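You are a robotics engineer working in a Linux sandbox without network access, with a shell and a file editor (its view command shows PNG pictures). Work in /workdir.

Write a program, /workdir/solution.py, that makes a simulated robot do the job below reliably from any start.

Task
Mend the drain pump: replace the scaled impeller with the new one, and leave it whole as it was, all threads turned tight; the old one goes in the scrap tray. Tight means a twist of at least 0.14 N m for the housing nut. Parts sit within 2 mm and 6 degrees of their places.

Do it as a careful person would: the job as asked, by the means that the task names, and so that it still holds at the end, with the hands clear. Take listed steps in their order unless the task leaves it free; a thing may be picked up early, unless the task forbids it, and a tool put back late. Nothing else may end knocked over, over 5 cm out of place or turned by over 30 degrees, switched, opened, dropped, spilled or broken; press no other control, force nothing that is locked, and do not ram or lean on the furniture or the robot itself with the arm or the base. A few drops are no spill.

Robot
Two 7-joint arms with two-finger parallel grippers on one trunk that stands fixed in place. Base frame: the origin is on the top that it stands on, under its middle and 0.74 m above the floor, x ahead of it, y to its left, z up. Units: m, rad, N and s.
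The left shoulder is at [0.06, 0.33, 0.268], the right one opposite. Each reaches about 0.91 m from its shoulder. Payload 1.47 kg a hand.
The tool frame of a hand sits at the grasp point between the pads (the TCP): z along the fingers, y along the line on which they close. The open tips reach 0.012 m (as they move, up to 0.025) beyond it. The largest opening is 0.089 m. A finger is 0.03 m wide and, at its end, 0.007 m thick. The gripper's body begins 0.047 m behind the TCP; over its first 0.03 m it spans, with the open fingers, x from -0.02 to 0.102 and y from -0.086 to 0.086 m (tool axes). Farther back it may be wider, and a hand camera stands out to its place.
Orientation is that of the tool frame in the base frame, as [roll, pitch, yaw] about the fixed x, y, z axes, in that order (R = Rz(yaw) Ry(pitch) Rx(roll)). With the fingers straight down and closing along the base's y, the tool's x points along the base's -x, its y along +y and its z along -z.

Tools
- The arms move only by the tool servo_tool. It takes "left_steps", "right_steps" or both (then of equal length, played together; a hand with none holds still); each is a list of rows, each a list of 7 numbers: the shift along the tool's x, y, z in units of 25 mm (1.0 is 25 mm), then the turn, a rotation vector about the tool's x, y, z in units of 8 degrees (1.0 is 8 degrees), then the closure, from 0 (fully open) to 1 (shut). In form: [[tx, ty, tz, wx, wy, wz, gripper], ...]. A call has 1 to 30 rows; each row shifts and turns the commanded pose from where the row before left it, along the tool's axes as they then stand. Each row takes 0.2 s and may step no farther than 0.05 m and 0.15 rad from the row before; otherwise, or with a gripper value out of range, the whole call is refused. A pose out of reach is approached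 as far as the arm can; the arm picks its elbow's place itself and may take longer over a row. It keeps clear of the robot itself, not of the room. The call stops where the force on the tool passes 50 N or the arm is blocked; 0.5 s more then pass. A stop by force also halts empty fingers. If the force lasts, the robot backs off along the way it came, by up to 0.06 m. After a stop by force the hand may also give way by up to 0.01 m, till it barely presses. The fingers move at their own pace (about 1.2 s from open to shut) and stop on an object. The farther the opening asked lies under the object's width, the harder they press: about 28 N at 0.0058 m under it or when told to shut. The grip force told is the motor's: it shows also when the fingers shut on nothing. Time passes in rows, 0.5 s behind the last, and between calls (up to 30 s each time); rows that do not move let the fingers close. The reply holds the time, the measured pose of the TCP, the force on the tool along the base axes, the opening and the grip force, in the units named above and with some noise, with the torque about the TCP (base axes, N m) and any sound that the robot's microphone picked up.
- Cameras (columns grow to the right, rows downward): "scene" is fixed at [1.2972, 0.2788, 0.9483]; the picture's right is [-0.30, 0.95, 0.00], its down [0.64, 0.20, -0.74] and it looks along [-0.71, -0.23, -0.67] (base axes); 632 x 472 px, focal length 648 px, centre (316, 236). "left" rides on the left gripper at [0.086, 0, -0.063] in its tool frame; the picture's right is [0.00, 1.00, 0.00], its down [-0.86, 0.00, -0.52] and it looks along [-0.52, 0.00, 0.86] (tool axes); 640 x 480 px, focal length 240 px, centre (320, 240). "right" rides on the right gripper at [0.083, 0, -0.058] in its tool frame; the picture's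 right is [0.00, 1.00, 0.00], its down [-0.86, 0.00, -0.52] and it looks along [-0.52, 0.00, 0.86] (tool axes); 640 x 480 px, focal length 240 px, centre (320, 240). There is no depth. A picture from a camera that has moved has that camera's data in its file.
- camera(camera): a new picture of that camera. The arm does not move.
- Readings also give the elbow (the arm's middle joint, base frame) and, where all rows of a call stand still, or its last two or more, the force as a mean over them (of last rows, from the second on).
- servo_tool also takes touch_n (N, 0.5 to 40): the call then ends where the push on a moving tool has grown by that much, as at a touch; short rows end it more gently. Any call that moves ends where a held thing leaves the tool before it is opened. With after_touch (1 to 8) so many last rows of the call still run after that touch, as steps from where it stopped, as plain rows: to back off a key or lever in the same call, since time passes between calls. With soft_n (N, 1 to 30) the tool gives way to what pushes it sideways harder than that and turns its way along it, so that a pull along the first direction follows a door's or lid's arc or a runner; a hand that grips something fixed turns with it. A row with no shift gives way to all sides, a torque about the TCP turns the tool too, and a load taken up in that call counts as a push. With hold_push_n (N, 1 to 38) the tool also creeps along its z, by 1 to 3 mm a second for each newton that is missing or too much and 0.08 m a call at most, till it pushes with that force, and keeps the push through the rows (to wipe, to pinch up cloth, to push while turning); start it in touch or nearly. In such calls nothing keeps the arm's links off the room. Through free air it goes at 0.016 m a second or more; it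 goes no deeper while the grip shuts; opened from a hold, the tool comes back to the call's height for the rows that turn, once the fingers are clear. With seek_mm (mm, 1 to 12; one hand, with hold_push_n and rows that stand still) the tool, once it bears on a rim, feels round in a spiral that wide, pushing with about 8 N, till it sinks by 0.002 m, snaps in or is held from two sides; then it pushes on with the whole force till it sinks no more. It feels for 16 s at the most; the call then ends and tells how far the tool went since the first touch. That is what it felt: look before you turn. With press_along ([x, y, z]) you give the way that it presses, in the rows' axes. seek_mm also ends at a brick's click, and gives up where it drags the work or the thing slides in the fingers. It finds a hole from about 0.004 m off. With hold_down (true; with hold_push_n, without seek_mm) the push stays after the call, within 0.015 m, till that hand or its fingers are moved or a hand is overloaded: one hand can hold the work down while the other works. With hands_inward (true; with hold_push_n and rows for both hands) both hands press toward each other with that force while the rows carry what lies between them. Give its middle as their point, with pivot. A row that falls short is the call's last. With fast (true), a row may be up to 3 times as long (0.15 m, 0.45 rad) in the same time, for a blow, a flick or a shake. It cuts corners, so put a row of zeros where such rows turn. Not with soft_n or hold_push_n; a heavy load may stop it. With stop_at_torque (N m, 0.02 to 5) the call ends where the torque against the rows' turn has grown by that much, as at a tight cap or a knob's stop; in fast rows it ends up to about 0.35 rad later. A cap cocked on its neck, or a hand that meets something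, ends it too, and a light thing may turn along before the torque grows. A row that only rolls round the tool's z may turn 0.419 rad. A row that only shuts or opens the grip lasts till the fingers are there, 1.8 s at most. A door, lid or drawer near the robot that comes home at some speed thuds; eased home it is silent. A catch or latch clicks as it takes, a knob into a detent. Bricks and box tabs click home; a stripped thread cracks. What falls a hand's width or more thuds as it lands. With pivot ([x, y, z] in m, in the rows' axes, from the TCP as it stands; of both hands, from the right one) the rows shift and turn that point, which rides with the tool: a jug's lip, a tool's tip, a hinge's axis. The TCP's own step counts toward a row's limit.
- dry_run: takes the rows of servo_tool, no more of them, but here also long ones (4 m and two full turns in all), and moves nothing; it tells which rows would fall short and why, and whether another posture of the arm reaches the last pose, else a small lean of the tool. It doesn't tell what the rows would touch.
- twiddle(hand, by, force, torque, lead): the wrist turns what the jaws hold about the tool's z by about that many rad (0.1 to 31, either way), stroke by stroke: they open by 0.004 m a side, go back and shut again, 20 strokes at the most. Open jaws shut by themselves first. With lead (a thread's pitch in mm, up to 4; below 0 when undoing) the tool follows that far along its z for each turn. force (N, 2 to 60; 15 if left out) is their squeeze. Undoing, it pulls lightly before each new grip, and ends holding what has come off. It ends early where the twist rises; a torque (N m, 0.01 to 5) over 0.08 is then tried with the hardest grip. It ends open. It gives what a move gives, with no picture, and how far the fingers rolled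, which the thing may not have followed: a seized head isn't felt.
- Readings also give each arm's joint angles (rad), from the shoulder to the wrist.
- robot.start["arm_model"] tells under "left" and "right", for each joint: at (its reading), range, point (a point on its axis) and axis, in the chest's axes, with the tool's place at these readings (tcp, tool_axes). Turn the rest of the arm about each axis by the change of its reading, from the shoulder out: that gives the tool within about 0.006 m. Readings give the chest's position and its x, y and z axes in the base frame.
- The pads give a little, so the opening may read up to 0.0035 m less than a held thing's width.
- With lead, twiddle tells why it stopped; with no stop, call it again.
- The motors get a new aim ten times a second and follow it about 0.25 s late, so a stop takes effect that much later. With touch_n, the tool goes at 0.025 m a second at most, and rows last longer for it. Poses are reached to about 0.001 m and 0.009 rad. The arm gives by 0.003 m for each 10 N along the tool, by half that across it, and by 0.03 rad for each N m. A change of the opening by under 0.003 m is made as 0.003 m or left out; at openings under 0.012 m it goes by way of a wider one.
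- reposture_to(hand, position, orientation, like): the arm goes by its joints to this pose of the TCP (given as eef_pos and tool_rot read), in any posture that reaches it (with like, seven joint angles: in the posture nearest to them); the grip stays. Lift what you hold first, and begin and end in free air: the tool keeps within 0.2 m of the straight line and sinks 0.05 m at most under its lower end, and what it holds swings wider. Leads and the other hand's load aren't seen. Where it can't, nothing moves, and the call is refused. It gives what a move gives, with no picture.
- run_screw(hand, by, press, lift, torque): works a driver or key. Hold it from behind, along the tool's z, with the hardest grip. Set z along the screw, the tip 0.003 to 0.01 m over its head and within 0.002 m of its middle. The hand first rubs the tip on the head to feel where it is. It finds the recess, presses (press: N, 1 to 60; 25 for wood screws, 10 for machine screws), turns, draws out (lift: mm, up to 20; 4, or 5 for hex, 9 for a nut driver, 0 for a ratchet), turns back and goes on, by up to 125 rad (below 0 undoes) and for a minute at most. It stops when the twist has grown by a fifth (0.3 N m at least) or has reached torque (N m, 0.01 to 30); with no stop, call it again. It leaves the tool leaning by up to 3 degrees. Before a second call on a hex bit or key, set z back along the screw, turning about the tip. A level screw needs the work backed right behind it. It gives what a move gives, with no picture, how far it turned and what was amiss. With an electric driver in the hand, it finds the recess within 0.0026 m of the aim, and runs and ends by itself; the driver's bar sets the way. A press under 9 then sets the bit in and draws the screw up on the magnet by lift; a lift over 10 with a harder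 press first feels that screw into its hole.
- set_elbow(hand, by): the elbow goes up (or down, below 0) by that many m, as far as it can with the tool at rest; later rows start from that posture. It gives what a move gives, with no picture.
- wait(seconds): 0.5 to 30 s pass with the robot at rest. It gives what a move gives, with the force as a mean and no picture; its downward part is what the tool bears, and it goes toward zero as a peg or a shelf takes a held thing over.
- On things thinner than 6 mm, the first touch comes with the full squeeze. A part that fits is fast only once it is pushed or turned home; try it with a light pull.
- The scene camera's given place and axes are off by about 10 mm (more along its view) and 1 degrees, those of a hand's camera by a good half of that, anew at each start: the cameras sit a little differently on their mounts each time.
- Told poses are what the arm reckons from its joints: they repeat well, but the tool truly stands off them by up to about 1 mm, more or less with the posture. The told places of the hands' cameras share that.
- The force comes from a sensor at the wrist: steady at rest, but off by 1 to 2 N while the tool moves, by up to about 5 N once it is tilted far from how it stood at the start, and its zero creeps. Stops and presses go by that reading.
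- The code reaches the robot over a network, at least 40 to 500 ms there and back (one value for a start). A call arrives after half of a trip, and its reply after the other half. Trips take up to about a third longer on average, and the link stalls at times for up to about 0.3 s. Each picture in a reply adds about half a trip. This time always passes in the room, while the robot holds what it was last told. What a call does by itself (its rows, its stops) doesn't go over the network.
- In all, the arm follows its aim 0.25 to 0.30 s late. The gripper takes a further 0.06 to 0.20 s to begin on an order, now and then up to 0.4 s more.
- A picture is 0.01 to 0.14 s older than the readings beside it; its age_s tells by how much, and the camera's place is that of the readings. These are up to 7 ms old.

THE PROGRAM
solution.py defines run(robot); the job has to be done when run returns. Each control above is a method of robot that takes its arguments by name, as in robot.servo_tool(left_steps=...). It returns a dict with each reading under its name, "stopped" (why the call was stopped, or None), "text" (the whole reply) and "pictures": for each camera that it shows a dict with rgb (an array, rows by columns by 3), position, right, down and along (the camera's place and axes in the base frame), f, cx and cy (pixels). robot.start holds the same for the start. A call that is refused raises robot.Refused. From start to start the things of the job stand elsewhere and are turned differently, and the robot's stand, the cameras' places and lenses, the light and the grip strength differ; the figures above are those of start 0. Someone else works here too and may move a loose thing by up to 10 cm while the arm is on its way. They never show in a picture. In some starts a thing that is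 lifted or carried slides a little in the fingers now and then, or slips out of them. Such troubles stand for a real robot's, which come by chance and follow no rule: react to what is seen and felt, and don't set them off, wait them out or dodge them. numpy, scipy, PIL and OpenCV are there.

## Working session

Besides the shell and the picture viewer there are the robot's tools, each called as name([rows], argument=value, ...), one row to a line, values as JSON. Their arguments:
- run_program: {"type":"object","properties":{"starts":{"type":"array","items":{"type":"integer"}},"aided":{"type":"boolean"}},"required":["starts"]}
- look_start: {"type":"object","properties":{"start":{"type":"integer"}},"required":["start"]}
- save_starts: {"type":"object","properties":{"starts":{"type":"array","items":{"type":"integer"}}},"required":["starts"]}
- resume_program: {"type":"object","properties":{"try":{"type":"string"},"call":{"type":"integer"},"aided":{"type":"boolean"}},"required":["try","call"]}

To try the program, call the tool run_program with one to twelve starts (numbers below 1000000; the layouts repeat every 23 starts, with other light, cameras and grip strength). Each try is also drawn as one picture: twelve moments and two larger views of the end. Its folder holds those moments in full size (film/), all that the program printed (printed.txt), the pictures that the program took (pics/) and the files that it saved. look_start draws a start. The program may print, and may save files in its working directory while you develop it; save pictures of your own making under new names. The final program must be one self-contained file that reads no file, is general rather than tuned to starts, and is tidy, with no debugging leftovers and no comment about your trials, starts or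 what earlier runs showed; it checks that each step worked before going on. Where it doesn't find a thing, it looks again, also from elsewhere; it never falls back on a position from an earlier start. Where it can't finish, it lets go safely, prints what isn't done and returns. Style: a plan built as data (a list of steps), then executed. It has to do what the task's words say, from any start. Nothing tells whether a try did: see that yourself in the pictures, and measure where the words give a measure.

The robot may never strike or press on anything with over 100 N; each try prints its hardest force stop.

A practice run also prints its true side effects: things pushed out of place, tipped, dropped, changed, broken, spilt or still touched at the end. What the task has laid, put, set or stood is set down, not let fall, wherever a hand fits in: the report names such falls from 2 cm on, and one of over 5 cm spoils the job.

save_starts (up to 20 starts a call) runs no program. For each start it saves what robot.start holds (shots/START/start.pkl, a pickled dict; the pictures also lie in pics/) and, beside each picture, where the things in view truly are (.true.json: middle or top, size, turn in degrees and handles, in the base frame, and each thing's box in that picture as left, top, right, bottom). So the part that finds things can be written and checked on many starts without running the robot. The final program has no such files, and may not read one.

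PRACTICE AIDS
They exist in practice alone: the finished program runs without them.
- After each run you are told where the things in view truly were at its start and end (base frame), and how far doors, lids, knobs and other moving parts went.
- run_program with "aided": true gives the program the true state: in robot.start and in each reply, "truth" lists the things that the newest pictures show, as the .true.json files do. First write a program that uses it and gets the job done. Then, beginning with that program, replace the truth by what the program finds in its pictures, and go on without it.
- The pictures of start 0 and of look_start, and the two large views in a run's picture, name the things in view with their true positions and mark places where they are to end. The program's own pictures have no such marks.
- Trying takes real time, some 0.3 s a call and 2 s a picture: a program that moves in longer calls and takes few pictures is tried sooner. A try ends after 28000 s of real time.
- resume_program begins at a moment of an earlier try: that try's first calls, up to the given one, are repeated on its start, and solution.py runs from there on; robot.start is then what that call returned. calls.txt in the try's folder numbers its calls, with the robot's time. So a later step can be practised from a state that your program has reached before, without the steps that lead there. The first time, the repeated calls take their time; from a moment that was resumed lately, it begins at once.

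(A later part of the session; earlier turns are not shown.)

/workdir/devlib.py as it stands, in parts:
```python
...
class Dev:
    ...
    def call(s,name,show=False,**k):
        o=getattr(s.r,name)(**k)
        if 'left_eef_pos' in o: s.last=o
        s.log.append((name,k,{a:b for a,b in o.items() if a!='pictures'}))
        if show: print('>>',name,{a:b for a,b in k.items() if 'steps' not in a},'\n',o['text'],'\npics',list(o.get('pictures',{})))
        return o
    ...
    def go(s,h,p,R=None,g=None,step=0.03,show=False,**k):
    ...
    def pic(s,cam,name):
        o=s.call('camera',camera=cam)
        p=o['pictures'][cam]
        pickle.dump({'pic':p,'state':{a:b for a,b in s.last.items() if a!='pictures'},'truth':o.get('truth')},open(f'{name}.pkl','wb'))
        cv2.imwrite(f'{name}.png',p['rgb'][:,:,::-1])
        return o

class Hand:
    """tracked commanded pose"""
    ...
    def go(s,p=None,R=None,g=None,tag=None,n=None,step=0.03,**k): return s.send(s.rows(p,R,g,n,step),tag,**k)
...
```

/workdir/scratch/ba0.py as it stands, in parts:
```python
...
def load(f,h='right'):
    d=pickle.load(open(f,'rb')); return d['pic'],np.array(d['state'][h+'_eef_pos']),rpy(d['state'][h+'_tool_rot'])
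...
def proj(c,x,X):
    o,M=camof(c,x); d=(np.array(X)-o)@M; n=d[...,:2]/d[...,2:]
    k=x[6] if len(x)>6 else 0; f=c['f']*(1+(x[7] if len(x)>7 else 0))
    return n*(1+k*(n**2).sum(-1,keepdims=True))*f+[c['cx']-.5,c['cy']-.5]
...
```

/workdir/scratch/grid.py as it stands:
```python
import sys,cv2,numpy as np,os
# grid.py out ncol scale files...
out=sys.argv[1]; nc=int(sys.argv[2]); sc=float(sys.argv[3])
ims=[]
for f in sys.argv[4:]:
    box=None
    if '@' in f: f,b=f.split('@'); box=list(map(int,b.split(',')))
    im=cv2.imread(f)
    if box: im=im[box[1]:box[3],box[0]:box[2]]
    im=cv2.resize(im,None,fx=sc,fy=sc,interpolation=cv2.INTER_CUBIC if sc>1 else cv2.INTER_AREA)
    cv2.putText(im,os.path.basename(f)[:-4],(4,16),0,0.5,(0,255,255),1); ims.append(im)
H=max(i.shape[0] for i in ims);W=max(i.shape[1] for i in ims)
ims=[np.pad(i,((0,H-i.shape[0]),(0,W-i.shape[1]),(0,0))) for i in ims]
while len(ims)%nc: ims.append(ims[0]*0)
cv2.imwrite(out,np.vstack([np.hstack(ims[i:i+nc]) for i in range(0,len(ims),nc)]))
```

```bash
cd /workdir; cat > scratch/dims.py <<'E'
import sys; sys.path.insert(0,'/workdir/scratch')
from ba1 import *
x=np.load('scratch/x0.npy')
N=np.array([[334.7554,96.6032],[355.7146,11.7363],[419.5202,75.2705]])/1e3
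s=least_squares(lambda c:np.linalg.norm(N-c,axis=1)-0.051,N.mean(0)); C=s.x; out=np.arctan2(*(C-N[0])[::-1]); print(C,out)
def circ(c,z,r,n=90): t=np.linspace(0,2*np.pi,n); return np.c_[c[0]+r*np.cos(t),c[1]+r*np.sin(t),t*0+z]
def pf(a,b): return C+a*np.array([np.cos(out),np.sin(out)])+b*np.array([-np.sin(out),np.cos(out)])
def draw(f,curves,box,sc=3):
    c,p,R=load(f); im=cv2.resize(c['rgb'][box[1]:box[3],box[0]:box[2],::-1],None,fx=sc,fy=sc,interpolation=cv2.INTER_CUBIC)
    for cu in curves:
        for u in (proj(c,x,cu)-box[:2]+.5)*sc-.5: cv2.circle(im,(int(u[0]*16),int(u[1]*16)),10,(0,0,255),-1,cv2.LINE_AA,4)
    return im
plate=np.array([[*pf(a,b),z] for z in(0,.008) for t in np.linspace(-.068,.068,15) for a,b in((t,.068),(t,-.068),(.068,t),(-.068,t))])
base=[plate]+[circ(pf(a*.058,b*.058),.009,.003,10) for a in(1,-1) for b in(1,-1)]
pipe=[np.array([[*pf(a,.0065*np.cos(t)),.0735+.0065*np.sin(t)] for t in np.linspace(0,6.28,20)]) for a in(.05,.075)]
top=[circ(C,.065,.063),circ(C,.11,.015,40),circ(C,.11,.0115,30),circ(C,.083,.031,60),circ(C,.065,.031,60)]+pipe+[circ(n,z,r,20) for n in N for z,r in((.094,.011),(.084,.011),(.065,.007))]
op=[circ(C,.06,.063),circ(C,.076,.002,8),circ(C,.062,.027,50)]+[circ(n,.08,.0022,8) for n in N]
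m=np.array([.2752,-.1545]); imp=[circ(m,.002,.024,50),circ(m,.026,.0075,20)]+[np.array([[*(m+r*np.array([np.cos(a),np.sin(a)])),.013] for r in np.linspace(.008,.024,5)]) for a in np.radians(-63+60*np.arange(6))]
ims=[draw('runs/004_start0/c1.pkl',base+top,np.array([200,100,420,330])),draw('runs/004_start0/d0.pkl',base+top,np.array([310,140,530,370])),draw('runs/008_start0/i6.pkl',base+op,np.array([190,80,410,310]))]
i2=[draw('runs/003_start0/a4.pkl',imp,np.array([255,170,365,285]),6)]
for f,b in(('p2',(250,180,470,410)),('p3',(110,170,330,400))):
    d=pickle.load(open(f'runs/013_start12/{f}.pkl','rb')); x=np.zeros(6)
    box=np.array([[a,b_,z] for z in(.085,.1) for t in np.linspace(0,1,12) for a,b_ in((-.1+.16*t,.025),(-.1+.16*t,-.025),(.06,-.025+.05*t))])
    pole=np.array([[-.26*(z-.1)-.012,0,z] for z in np.arange(.1,.4,.01)])
    i2.append(draw(f'runs/013_start12/{f}.pkl',[circ((0,0),0,.05,40),circ((0,0),.04,.05,40),box,pole],np.array(b)))
cv2.imwrite('scratch/c.png',np.vstack([np.hstack(ims),np.hstack(i2)]))
E
python3 scratch/dims.py
```

```text
[0.3707 0.0605] -0.7876953850315899
```

View /workdir/scratch/c.png

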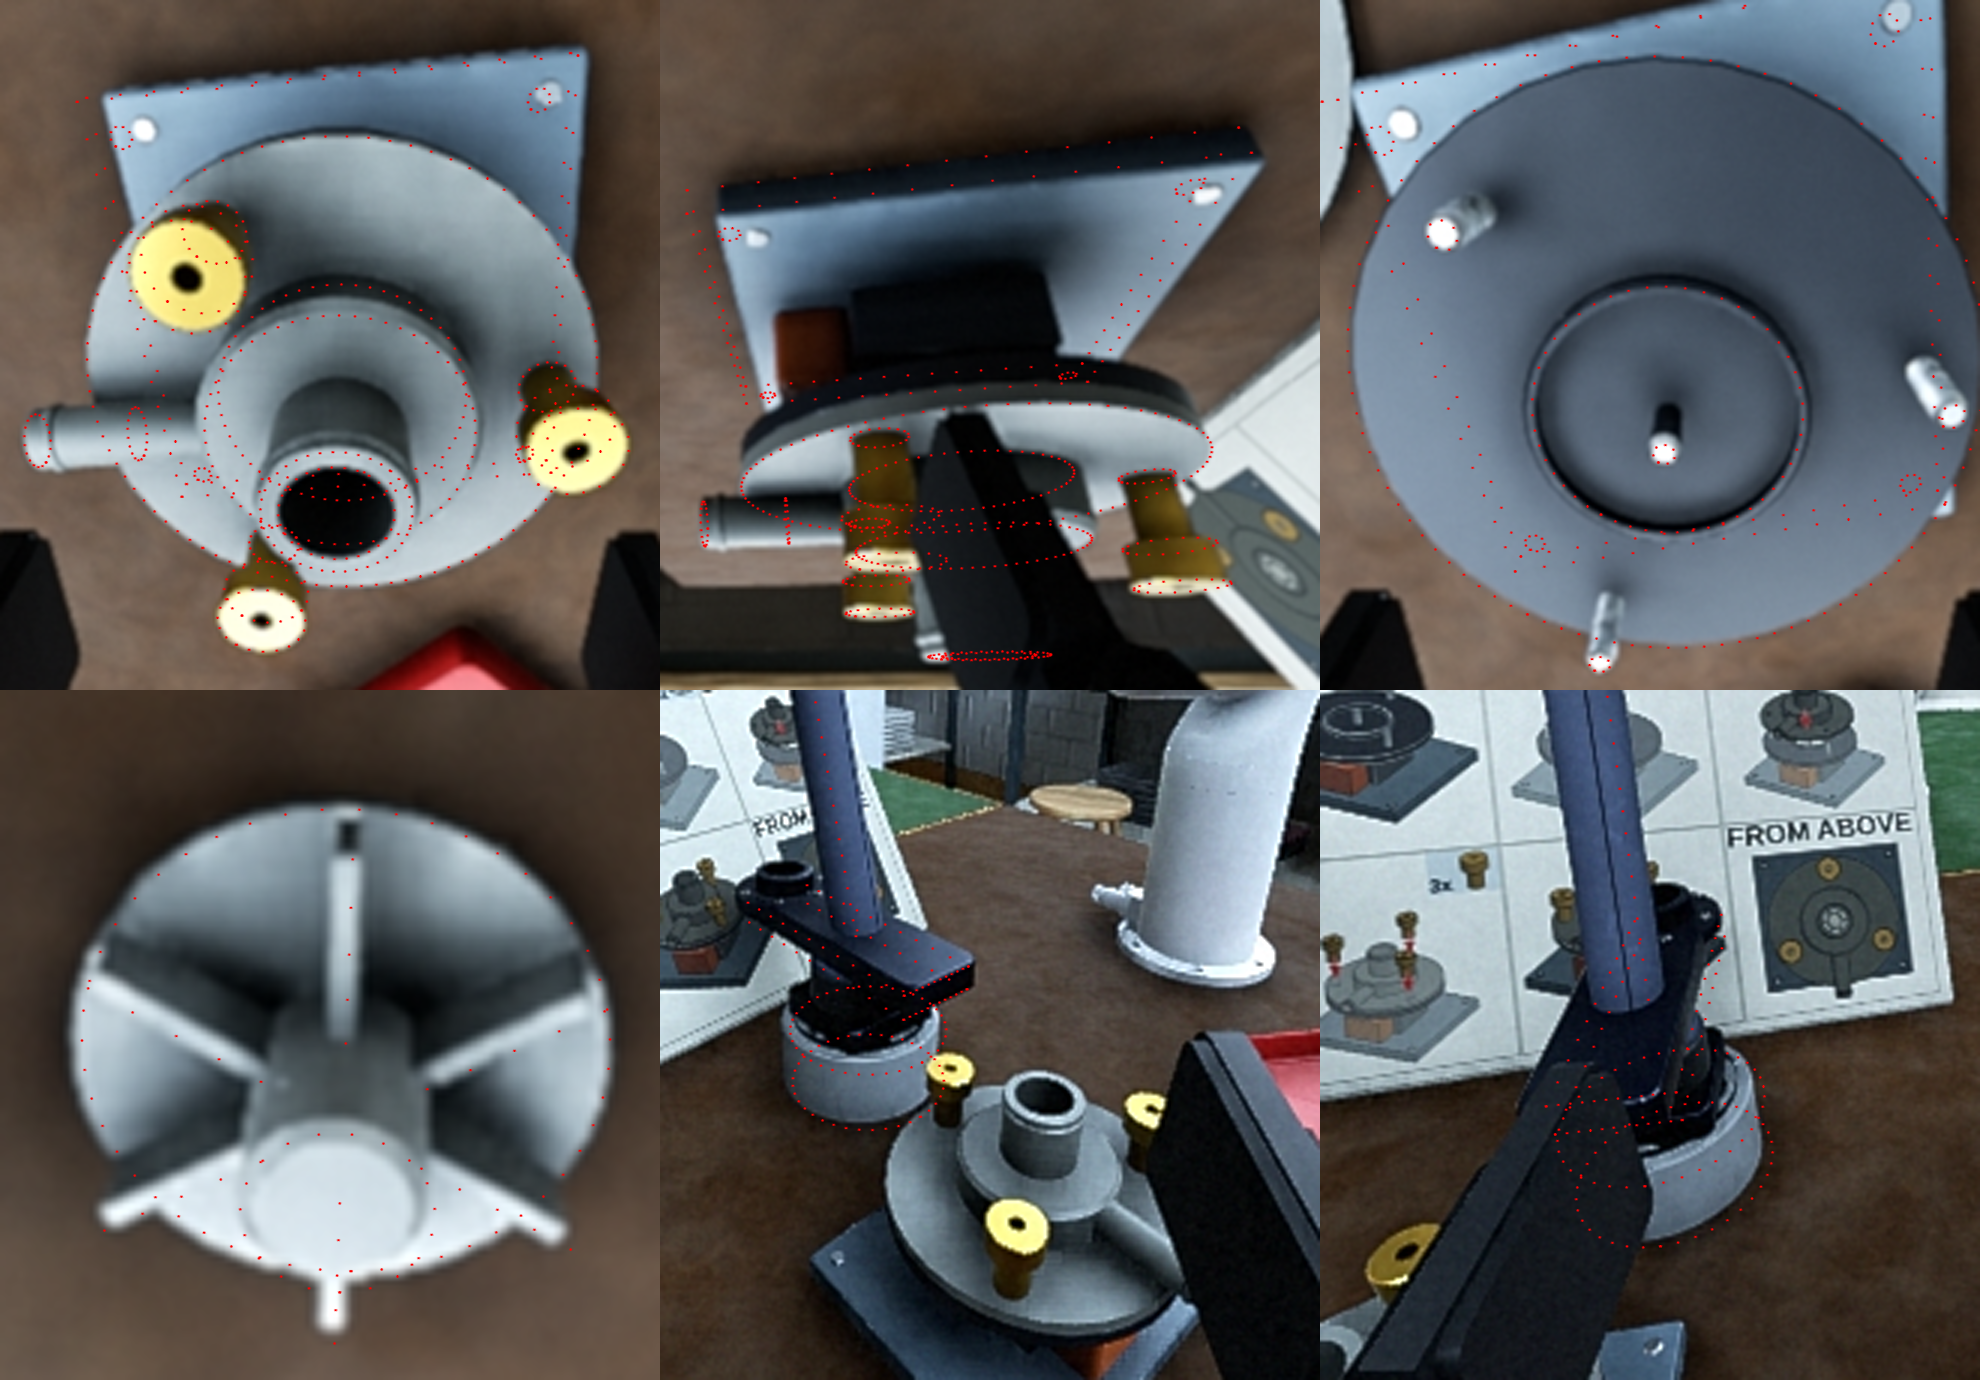

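```bash
cd /workdir; cat > solution.py <<'E'
import sys,re; sys.path.insert(0,'/workdir'); sys.path.insert(0,'/workdir/scratch')
from devlib import *; from kin import Arm
def run(robot):
    d=Dev(robot); HH={h:Hand(d,h,0.) for h in('left','right')}
    A={h:Arm(robot.start['arm_model'][h],np.array(robot.start['chest position'])) for h in HH}
    def post(h,q):
        P,_,p,R=A[h].fk(q); t=d.last['time_s']
        try:
            o=d.call('reposture_to',hand=h,position=p[0].tolist(),orientation=Rot.from_matrix(R[0]).as_euler('xyz').tolist(),like=list(q))
            print(h,q,'->',o[h+'_joint angles'],o[h+'_eef_pos'],'%.1f'%(o['time_s']-t),o['stopped']); return True
        except robot.Refused as e: print(h,q,'refused',e)
    for h,H in HH.items(): H.go([*H.p[:2],0.40])
    near=lambda az,q7=0:[az,-0.5,0,2.0,0,1.64,q7]; far=lambda az,q7=0:[az,0.1,0,1.5,0,1.54,q7]
    park=[-2.2,0,1.3,1.6,0,1.54,0]
    h='right'
    for k,q in enumerate((near(1.2),far(0.9),far(0.3),near(-0.3),near(-1.5),park)):
        if post(h,q): d.pic(h,f'{h}{k}')
    d.pic('scene','scene')
E
```

```text
(no output)
```

run_program(starts=[0], aided=true)

```text
start 0: the program ran to its end; ended at 18 s after 15 calls; force stops 0; side effects: none; picture: runs/015_start0/film.png
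truly, at the start (base frame, m): new impeller middle [0.275, -0.155, 0.013], turned -63.0 degrees; pump housing middle [0.375, 0.056, 0.085], turned 45.0 degrees; housing nut middle [0.335, 0.096, 0.08], turned 45.0 degrees; housing nut middle [0.356, 0.011, 0.08], turned 45.0 degrees; housing nut middle [0.42, 0.075, 0.08], turned 45.0 degrees; scrap tray top [0.505, 0.244, 0.004], turned 84.0 degrees; leaflet middle [0.243, 0.262, 0.133], turned 45.0 degrees; scrap tray middle [0.505, 0.244, 0.013], turned 84.0 degrees
truly, at the end (base frame, m): new impeller middle [0.275, -0.155, 0.013], turned -63.0 degrees; pump housing middle [0.375, 0.056, 0.085], turned 45.0 degrees; housing nut middle [0.335, 0.096, 0.08], turned 45.0 degrees; housing nut middle [0.356, 0.011, 0.08], turned 45.0 degrees; housing nut middle [0.42, 0.075, 0.08], turned 45.0 degrees; scrap tray top [0.505, 0.244, 0.004], turned 84.0 degrees; leaflet middle [0.243, 0.262, 0.133], turned 45.0 degrees; scrap tray middle [0.505, 0.244, 0.013], turned 84.0 degrees
right [1.2, -0.5, 0, 2.0, 0, 1.64, 0] -> [1.14, -0.499, 0.04, 2.0, 0.021, 1.641, -0.023] [0.1752, -0.0334, 0.4048] 3.7 None
right [0.9, 0.1, 0, 1.5, 0, 1.54, 0] -> [0.967, 0.099, -0.072, 1.499, 0.007, 1.543, -0.003] [0.3716, 0.0634, 0.3754] 2.4 None
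right [0.3, 0.1, 0, 1.5, 0, 1.54, 0] -> [0.4, 0.103, -0.108, 1.497, 0.012, 1.543, -0.01] [0.5399, -0.1808, 0.3745] 2.4 None
right [-0.3, -0.5, 0, 2.0, 0, 1.64, 0] -> [-0.302, -0.497, 0.003, 1.998, 0.002, 1.641, 0.0] [0.3644, -0.4236, 0.405] 2.4 None
right [-1.5, -0.5, 0, 2.0, 0, 1.64, 0] -> [-1.449, -0.499, -0.037, 1.998, -0.016, 1.642, 0.017] [0.0823, -0.6471, 0.4054] 2.2 None
right [-2.2, 0, 1.3, 1.6, 0, 1.54, 0] -> [-2.009, 0.003, 1.112, 1.599, -0.005, 1.545, 0.002] [0.3536, -0.7009, 0.3817] 3.1 None
```

```bash
cd /workdir; R=$(ls -d runs/* | tail -1); echo $R; cd $R; python3 ../../scratch/grid.py ../../scratch/c.png 3 1 right[0-4].png scene.png
```

```text
runs/015_start0
```

View /workdir/scratch/c.png

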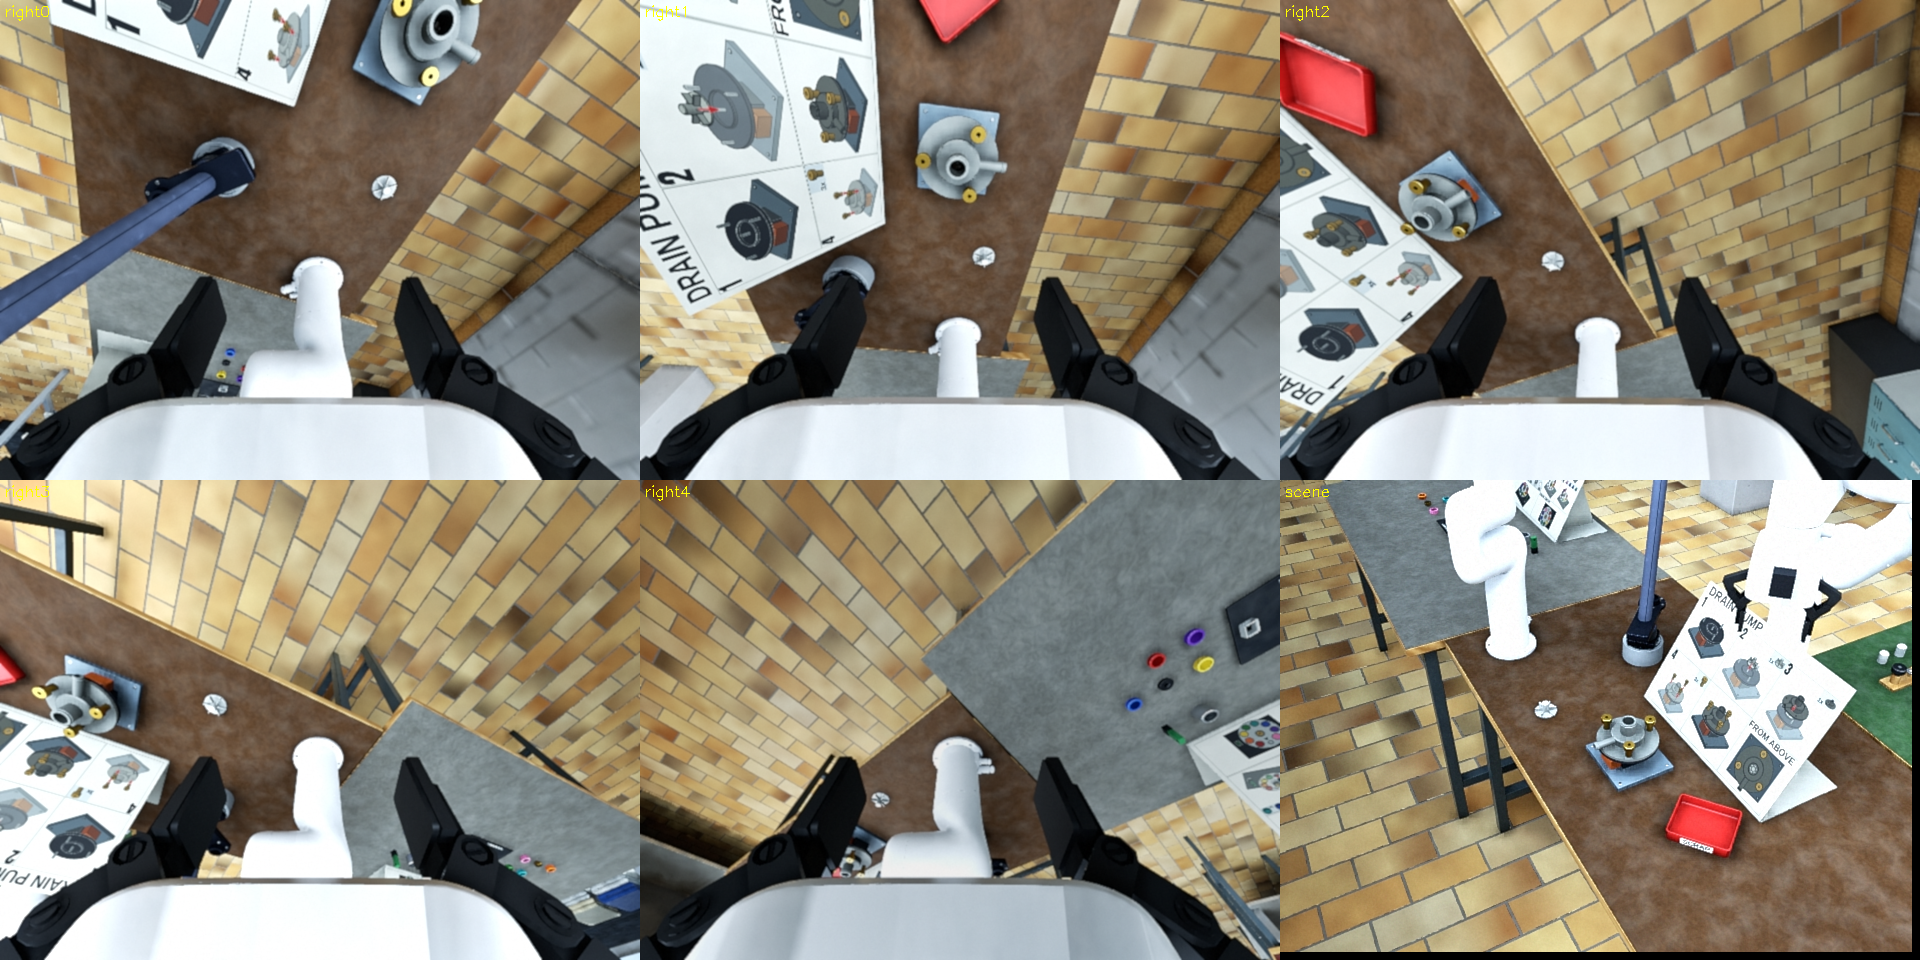

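```bash
cd /workdir && ls && ls runs scratch && cat devlib.py && cat solution.py
```

```text
__pycache__
devlib.py
pics
runs
scratch
shots
solution.py
start0
runs:
003_start0
004_start0
005_start0
006_start0
007_start0
008_start0
009_start0
010_start0
011_start0
012_start0
013_start12
014_start12
015_start0

scratch:
__pycache__
ba0.py
ba1.py
c.png
c2.png
crop.py
dims.py
grid.py
kin.py
m0.png
m1.png
m2.png
m3.png
mont.py
ov.py
x0.npy
import numpy as np, pickle, cv2
from scipy.spatial.transform import Rotation as Rot
np.set_printoptions(precision=4,suppress=True,linewidth=200)
def rpy(r): return Rot.from_euler('xyz',r).as_matrix()
def down(yaw,tilt=0.):
    return Rot.from_euler('z',yaw).as_matrix()@Rot.from_euler('y',tilt).as_matrix()@np.diag([-1.,1,-1])
class Dev:
    def __init__(s,robot):
        s.r=robot; s.last=robot.start; s.grip={'left':0.,'right':0.}; s.n=0; s.log=[]
    def call(s,name,show=False,**k):
        o=getattr(s.r,name)(**k)
        if 'left_eef_pos' in o: s.last=o
        s.log.append((name,k,{a:b for a,b in o.items() if a!='pictures'}))
        if show: print('>>',name,{a:b for a,b in k.items() if 'steps' not in a},'\n',o['text'],'\npics',list(o.get('pictures',{})))
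        return o
    def pose(s,h): return np.array(s.last[h+'_eef_pos']),rpy(s.last[h+'_tool_rot'])
    def rows(s,p0,R0,p1,R1,g,step=0.03,ang=0.14,n=None):
        rv=Rot.from_matrix(R0.T@R1).as_rotvec(); d=np.array(p1)-p0
        if n is None: n=max(1,int(np.ceil(max(np.linalg.norm(d)/step,np.linalg.norm(rv)/ang))))
        out=[];R=R0
        for i in range(n):
            out.append([*map(float,R.T@d/n/0.025),*map(float,np.degrees(rv/n)/8),float(g)])
            R=R@Rot.from_rotvec(rv/n).as_matrix()
        return out
    def go(s,h,p,R=None,g=None,step=0.03,show=False,**k):
        p0,R0=s.pose(h)
        if R is None: R=R0
        if g is not None: s.grip[h]=g
        rows=s.rows(p0,R0,p,R,s.grip[h],step)
        for i in range(0,len(rows),30):
            o=s.call('servo_tool',show,**{h+'_steps':rows[i:i+30]},**k)
            if o['stopped']: break
        s.st(h,'go %s'%np.round(p,4),o)
        return o
    def st(s,h,tag,o=None):
        o=o or s.last
        print(tag,'| t',o['time_s'],'p',o[h+'_eef_pos'],'r',o[h+'_tool_rot'],'F',o[h+'_contact_force'],'T',o[h+'_torque'],'w',o[h+'_gripper_width'],o[h+'_finger_force'],'q',o[h+'_joint angles'],o['stopped'] or '')
    def close(s,h,g):
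        s.grip[h]=g
        o=s.call('servo_tool',**{h+'_steps':[[0,0,0,0,0,0,g]]}); s.st(h,'grip %.3f'%g,o); return o
    def pic(s,cam,name):
        o=s.call('camera',camera=cam)
        p=o['pictures'][cam]
        pickle.dump({'pic':p,'state':{a:b for a,b in s.last.items() if a!='pictures'},'truth':o.get('truth')},open(f'{name}.pkl','wb'))
        cv2.imwrite(f'{name}.png',p['rgb'][:,:,::-1])
        return o

class Hand:
    """tracked commanded pose"""
    def __init__(s,d,h,g=0.):
        s.d=d; s.h=h; s.sync(); s.g=g
    def sync(s): s.p,s.R=s.d.pose(s.h)
    @property
    def F(s): return np.array(s.d.last[s.h+'_contact_force'])
    @property
    def T(s): return np.array(s.d.last[s.h+'_torque'])
    @property
    def pos(s): return s.d.pose(s.h)[0]
    def rows(s,p=None,R=None,g=None,n=None,step=0.03):
        p=s.p if p is None else np.array(p,float); R=s.R if R is None else R
        if g is not None: s.g=g
        r=s.d.rows(s.p,s.R,p,R,s.g,n=n,step=step); s.p,s.R=p,R; return r
    def err(s,tag):
        p,R=s.d.pose(s.h); o=s.d.last; h=s.h
        ex={k:v for k,v in o.items() if not k.startswith(('left_','right_','chest','right joints','left joints')) and k not in('text','truth','pictures','time_s','stopped')}
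        print(tag,'t',o['time_s'],'p',np.round(p*1e3,1),'e',np.round((p-s.p)*1e3,1),np.round(Rot.from_matrix(R@s.R.T).as_rotvec()*1e3,0),'F',o[h+'_contact_force'],'T',o[h+'_torque'],'w',o[h+'_gripper_width'],o[h+'_finger_force'],(o['stopped'] or '')[:75][25:],{k:v for k,v in ex.items() if not k.startswith('stop')} or '')
    def send(s,r,tag=None,**k):
        for i in range(0,len(r),30):
            o=s.d.call('servo_tool',**{s.h+'_steps':r[i:i+30]},**k)
            if o['stopped']: break
        if tag: s.err(tag)
        if o['stopped'] or 'hold_push_n' in k: s.sync()
        return o
    def go(s,p=None,R=None,g=None,tag=None,n=None,step=0.03,**k): return s.send(s.rows(p,R,g,n,step),tag,**k)
    def truth(s,name,cam=None,save='tmp'):
        t=[t for t in s.d.pic(cam or s.h,save)['truth'] if name in t['name'] and 'centre' in t]
        print('   truth',[(a['name'][:7],a['centre'],a['yaw'],a['tilt']) for a in t]); return t
def yaw_of(R): return np.arctan2(-R[1,0],-R[0,0])
import sys,re; sys.path.insert(0,'/workdir'); sys.path.insert(0,'/workdir/scratch')
from devlib import *; from kin import Arm
def run(robot):
    d=Dev(robot); HH={h:Hand(d,h,0.) for h in('left','right')}
    A={h:Arm(robot.start['arm_model'][h],np.array(robot.start['chest position'])) for h in HH}
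    def post(h,q):
        P,_,p,R=A[h].fk(q); t=d.last['time_s']
        try:
            o=d.call('reposture_to',hand=h,position=p[0].tolist(),orientation=Rot.from_matrix(R[0]).as_euler('xyz').tolist(),like=list(q))
            print(h,q,'->',o[h+'_joint angles'],o[h+'_eef_pos'],'%.1f'%(o['time_s']-t),o['stopped']); return True
        except robot.Refused as e: print(h,q,'refused',e)
    for h,H in HH.items(): H.go([*H.p[:2],0.40])
    near=lambda az,q7=0:[az,-0.5,0,2.0,0,1.64,q7]; far=lambda az,q7=0:[az,0.1,0,1.5,0,1.54,q7]
    park=[-2.2,0,1.3,1.6,0,1.54,0]
    h='right'
    for k,q in enumerate((near(1.2),far(0.9),far(0.3),near(-0.3),near(-1.5),park)):
        if post(h,q): d.pic(h,f'{h}{k}')
    d.pic('scene','scene')
```

```bash
cd /workdir && cat scratch/kin.py scratch/grid.py scratch/ba0.py scratch/ba1.py && cat shots/0/pics/000_scene.true.json | head -80; ls shots/0 shots/0/pics runs/015*
```

```text
import numpy as np
def rodr(a,t):
    K=np.array([[0,-a[2],a[1]],[a[2],0,-a[0]],[-a[1],a[0],0]])
    t=np.asarray(t)[...,None,None]
    return np.eye(3)+np.sin(t)*K+(1-np.cos(t))*(K@K)
class Arm:
    def __init__(s,m,chest):
        s.at=np.array(m['at']); s.lo,s.hi=np.array(m['range']).T
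        s.pt=np.array(m['point'])+chest; s.ax=np.array(m['axis']); s.ax/=np.linalg.norm(s.ax,axis=1)[:,None]
        s.tcp=np.array(m['tcp'])+chest; s.R0=np.array(m['tool_axes']).T
    def fk(s,q):
        q=np.atleast_2d(q); n=len(q)
        R=np.tile(np.eye(3),(n,1,1)); t=np.zeros((n,3)); P=[];A=[]
        for j in range(7):
            p=R@s.pt[j]+t; P.append(p); A.append(R@s.ax[j])
            R=R@rodr(s.ax[j],q[:,j]-s.at[j]); t=p-R@s.pt[j]
        return np.stack(P,1),np.stack(A,1),R@s.tcp+t,R@s.R0
import sys,cv2,numpy as np,os
# grid.py out ncol scale files...
out=sys.argv[1]; nc=int(sys.argv[2]); sc=float(sys.argv[3])
ims=[]
for f in sys.argv[4:]:
    box=None
    if '@' in f: f,b=f.split('@'); box=list(map(int,b.split(',')))
    im=cv2.imread(f)
    if box: im=im[box[1]:box[3],box[0]:box[2]]
    im=cv2.resize(im,None,fx=sc,fy=sc,interpolation=cv2.INTER_CUBIC if sc>1 else cv2.INTER_AREA)
    cv2.putText(im,os.path.basename(f)[:-4],(4,16),0,0.5,(0,255,255),1); ims.append(im)
H=max(i.shape[0] for i in ims);W=max(i.shape[1] for i in ims)
ims=[np.pad(i,((0,H-i.shape[0]),(0,W-i.shape[1]),(0,0))) for i in ims]
while len(ims)%nc: ims.append(ims[0]*0)
cv2.imwrite(out,np.vstack([np.hstack(ims[i:i+nc]) for i in range(0,len(ims),nc)]))
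import sys; sys.path.insert(0,'/workdir')
from devlib import *
from scipy.optimize import least_squares
def load(f,h='right'):
    d=pickle.load(open(f,'rb')); return d['pic'],np.array(d['state'][h+'_eef_pos']),rpy(d['state'][h+'_tool_rot'])
def camof(c,x):
    M=np.array([c['right'],c['down'],c['along']]).T
    U,_,V=np.linalg.svd(M); M=U@V
    return c['position']+M@x[:3], M@Rot.from_rotvec(x[3:6]).as_matrix()
def proj(c,x,X):
    o,M=camof(c,x); d=(np.array(X)-o)@M; n=d[...,:2]/d[...,2:]
    k=x[6] if len(x)>6 else 0; f=c['f']*(1+(x[7] if len(x)>7 else 0))
    return n*(1+k*(n**2).sum(-1,keepdims=True))*f+[c['cx']-.5,c['cy']-.5]
def blob(im,uv,sign,r):
    g=im.astype(float).mean(2)*sign; u,v=uv
    for it in range(6):
        x0,y0=int(round(u)),int(round(v)); Y,X=np.mgrid[y0-r-2:y0+r+3,x0-r-2:x0+r+3]; p=g[Y,X]; m=np.hypot(X-u,Y-v)<=r
        w=np.clip(p-(p[m].max()+np.percentile(p[m],30))/2,0,None)*m; u,v=(w*X).sum()/w.sum(),(w*Y).sum()/w.sum()
    return np.array([u,v])
if __name__=='__main__':
    N=np.array([[0.335,0.096,.094],[0.356,0.011,.094],[0.42,0.075,.094]])
    obs=[]
    for k in range(8):
        c,p,R=load(f'runs/004_start0/c{k}.pkl'); im=c['rgb'].astype(float)
        m=((im[...,0]-im[...,2]>25)&(im[...,1]>150)).astype(np.uint8)
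        hole=cv2.morphologyEx(im[...,0],cv2.MORPH_BLACKHAT,np.ones((13,13)))*cv2.morphologyEx(m,cv2.MORPH_CLOSE,np.ones((13,13)))
        hole=cv2.GaussianBlur(hole,(0,0),2)
        for i in range(3):
            u,v=proj(c,np.zeros(6),N[i]).astype(int); w=hole[v-20:v+20,u-20:u+20]; a,b=np.unravel_index(w.argmax(),w.shape)
            obs.append((c,i,blob(c['rgb'],(u-20+b,v-20+a),-1,7)))
    for nx in (6,8):
        def res(x): 
            P=np.c_[x[nx:].reshape(3,2),[.094]*3]
            return np.r_[np.concatenate([proj(c,x[:nx],P[i])-uv for c,i,uv in obs]),x[:3]/.006*.2,x[3:6]/.01*.2]
        s=least_squares(res,np.r_[np.zeros(nx),N[:,:2].ravel()],x_scale=1e-3)
        print(s.x[:nx],s.x[nx:]*1e3,'rms',np.sqrt(np.mean(s.fun[:-6]**2)))
        P=s.x[nx:].reshape(3,2); print([np.linalg.norm(P[i]-P[i-1])*1e3 for i in range(3)])
        if nx==6: np.save('scratch/x0.npy',s.x[:6])
    print(s.fun[:-6].reshape(8,6).round(2))
import sys; sys.path.insert(0,'/workdir/scratch')
from ba0 import *
def rect(c,x,ctr,half,res):
    g=np.arange(-half,half+res/2,res); X,Y=np.meshgrid(ctr[0]+g,ctr[1]+g)
    uv=proj(c,x,np.stack([X,Y,X*0+ctr[2]],-1)).astype(np.float32)
    return cv2.remap(c['rgb'].astype(np.float32),uv[...,0],uv[...,1],cv2.INTER_CUBIC),g
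def hole(c,x,ctr,half=0.025):
    res=0.00025; p,g=rect(c,x,ctr,half,res); a=p[...,:2].mean(2)
    k=np.arange(-40,41)*res; r=np.hypot(*np.meshgrid(k,k)); inner=(r<0.0028)*1.; ring=((r>0.004)&(r<0.009))*1.
    s=cv2.matchTemplate(a,(ring-inner*1.0).astype(np.float32),cv2.TM_CCOEFF_NORMED)*0+cv2.filter2D(a,-1,ring/ring.sum()-inner/inner.sum())[40:-40,40:-40]
    yel=cv2.filter2D(p[...,1]-p[...,2],-1,ring/ring.sum())[40:-40,40:-40]
    s=s*(yel>8); i,j=np.unravel_index(s.argmax(),s.shape); i+=40;j+=40
    w=a[i-20:i+21,j-20:j+21]; rr=r[20:-20,20:-20]; lev=(np.median(w[(rr>0.004)&(rr<0.005)])+w[rr<0.002].mean())/2
    m=np.clip((lev-w)/20+.5,0,1)*(rr<0.0048); kk=k[20:-20]
    return np.array([ctr[0]+g[j]+(m.sum(0)@kk)/m.sum(),ctr[1]+g[i]+(m.sum(1)@kk)/m.sum(),ctr[2]]),np.sqrt(m.sum()/np.pi)*res
if __name__=='__main__':
    N=np.array([[0.335,0.096,.094],[0.356,0.011,.094],[0.42,0.075,.094]]); obs=[]
    for k in range(8):
        c,p,R=load(f'runs/004_start0/c{k}.pkl')
        for i in range(3):
            P,r=hole(c,np.zeros(6),N[i],0.03); obs.append((c,i,proj(c,np.zeros(6),P)))
    print(r)
    for nx,zf in ((6,0),(6,1),(8,1)):
        def res(x): 
            P=np.c_[x[nx:nx+6].reshape(3,2),[.094+x[-1]*zf]*3]
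            return np.r_[np.concatenate([proj(c,x[:nx],P[i])-uv for c,i,uv in obs]),x[:3]/.006*.2,x[3:6]/.01*.2]
        s=least_squares(res,np.r_[np.zeros(nx),N[:,:2].ravel(),0],x_scale=1e-3)
        print(s.x[:nx],s.x[nx:]*1e3,'rms',np.sqrt(np.mean(s.fun[:-6]**2)))
        P=s.x[nx:nx+6].reshape(3,2); print([round(np.linalg.norm(P[i]-P[i-1])*1e3,2) for i in range(3)])
        if nx==6 and not zf: np.save('scratch/x0.npy',s.x[:6])
    print(s.fun[:-6].reshape(8,6).round(2))
{"time_s": 0.0, "things": [{"name": "new impeller", "centre": [0.275, -0.155, 0.013], "size": [0.048, 0.048, 0.026], "yaw": -63.0, "tilt": 0, "foot_top_z": [0.0, 0.026], "box": [255, 221, 277, 238]}, {"name": "pump housing", "centre": [0.375, 0.056, 0.085], "size": [0.126, 0.138, 0.05], "yaw": 45.0, "tilt": 0, "foot_top_z": [0.06, 0.11], "box": [313, 236, 379, 282]}, {"name": "housing nut", "centre": [0.335, 0.096, 0.08], "size": [0.022, 0.022, 0.029], "yaw": 45.0, "tilt": 0, "foot_top_z": [0.065, 0.094], "box": [365, 236, 376, 252]}, {"name": "housing nut", "centre": [0.356, 0.011, 0.08], "size": [0.022, 0.022, 0.029], "yaw": 45.0, "tilt": 0, "foot_top_z": [0.065, 0.094], "box": [321, 234, 332, 250]}, {"name": "housing nut", "centre": [0.42, 0.075, 0.08], "size": [0.022, 0.022, 0.029], "yaw": 45.0, "tilt": 0, "foot_top_z": [0.065, 0.094], "box": [343, 261, 355, 278]}, {"name": "scrap tray", "top": [0.505, 0.244, 0.004], "size": [0.11, 0.09], "yaw": 84.0}, {"name": "leaflet", "centre": [0.243, 0.262, 0.133], "size": [0.42, 0.193, 0.265], "yaw": 45.0, "tilt": 0, "foot_top_z": [0.0, 0.265], "box": [365, 101, 576, 343]}, {"name": "scrap tray", "centre": [0.505, 0.244, 0.013], "size": [0.12, 0.1, 0.025], "yaw": 84.0, "tilt": 0, "foot_top_z": [0.0, 0.025], "box": [385, 314, 462, 378]}]}runs/015_start0:
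calls.txt
film
film.png
pics
printed.txt
right0.pkl
right0.png
right1.pkl
right1.png
right2.pkl
right2.png
right3.pkl
right3.png
right4.pkl
right4.png
right5.pkl
right5.png
scene.pkl
scene.png
solution.py

shots/0:
pics
start.pkl

shots/0/pics:
000_left.json
000_left.png
000_left.true.json
000_right.json
000_right.png
000_right.true.json
000_scene.json
000_scene.png
000_scene.true.json
```

```bash
cd /workdir && python scratch/grid.py scratch/m0.png 3 0.8 runs/015_start0/right{0,1,2,3,4}.png runs/015_start0/scene.png
```

```text
(no output)
```

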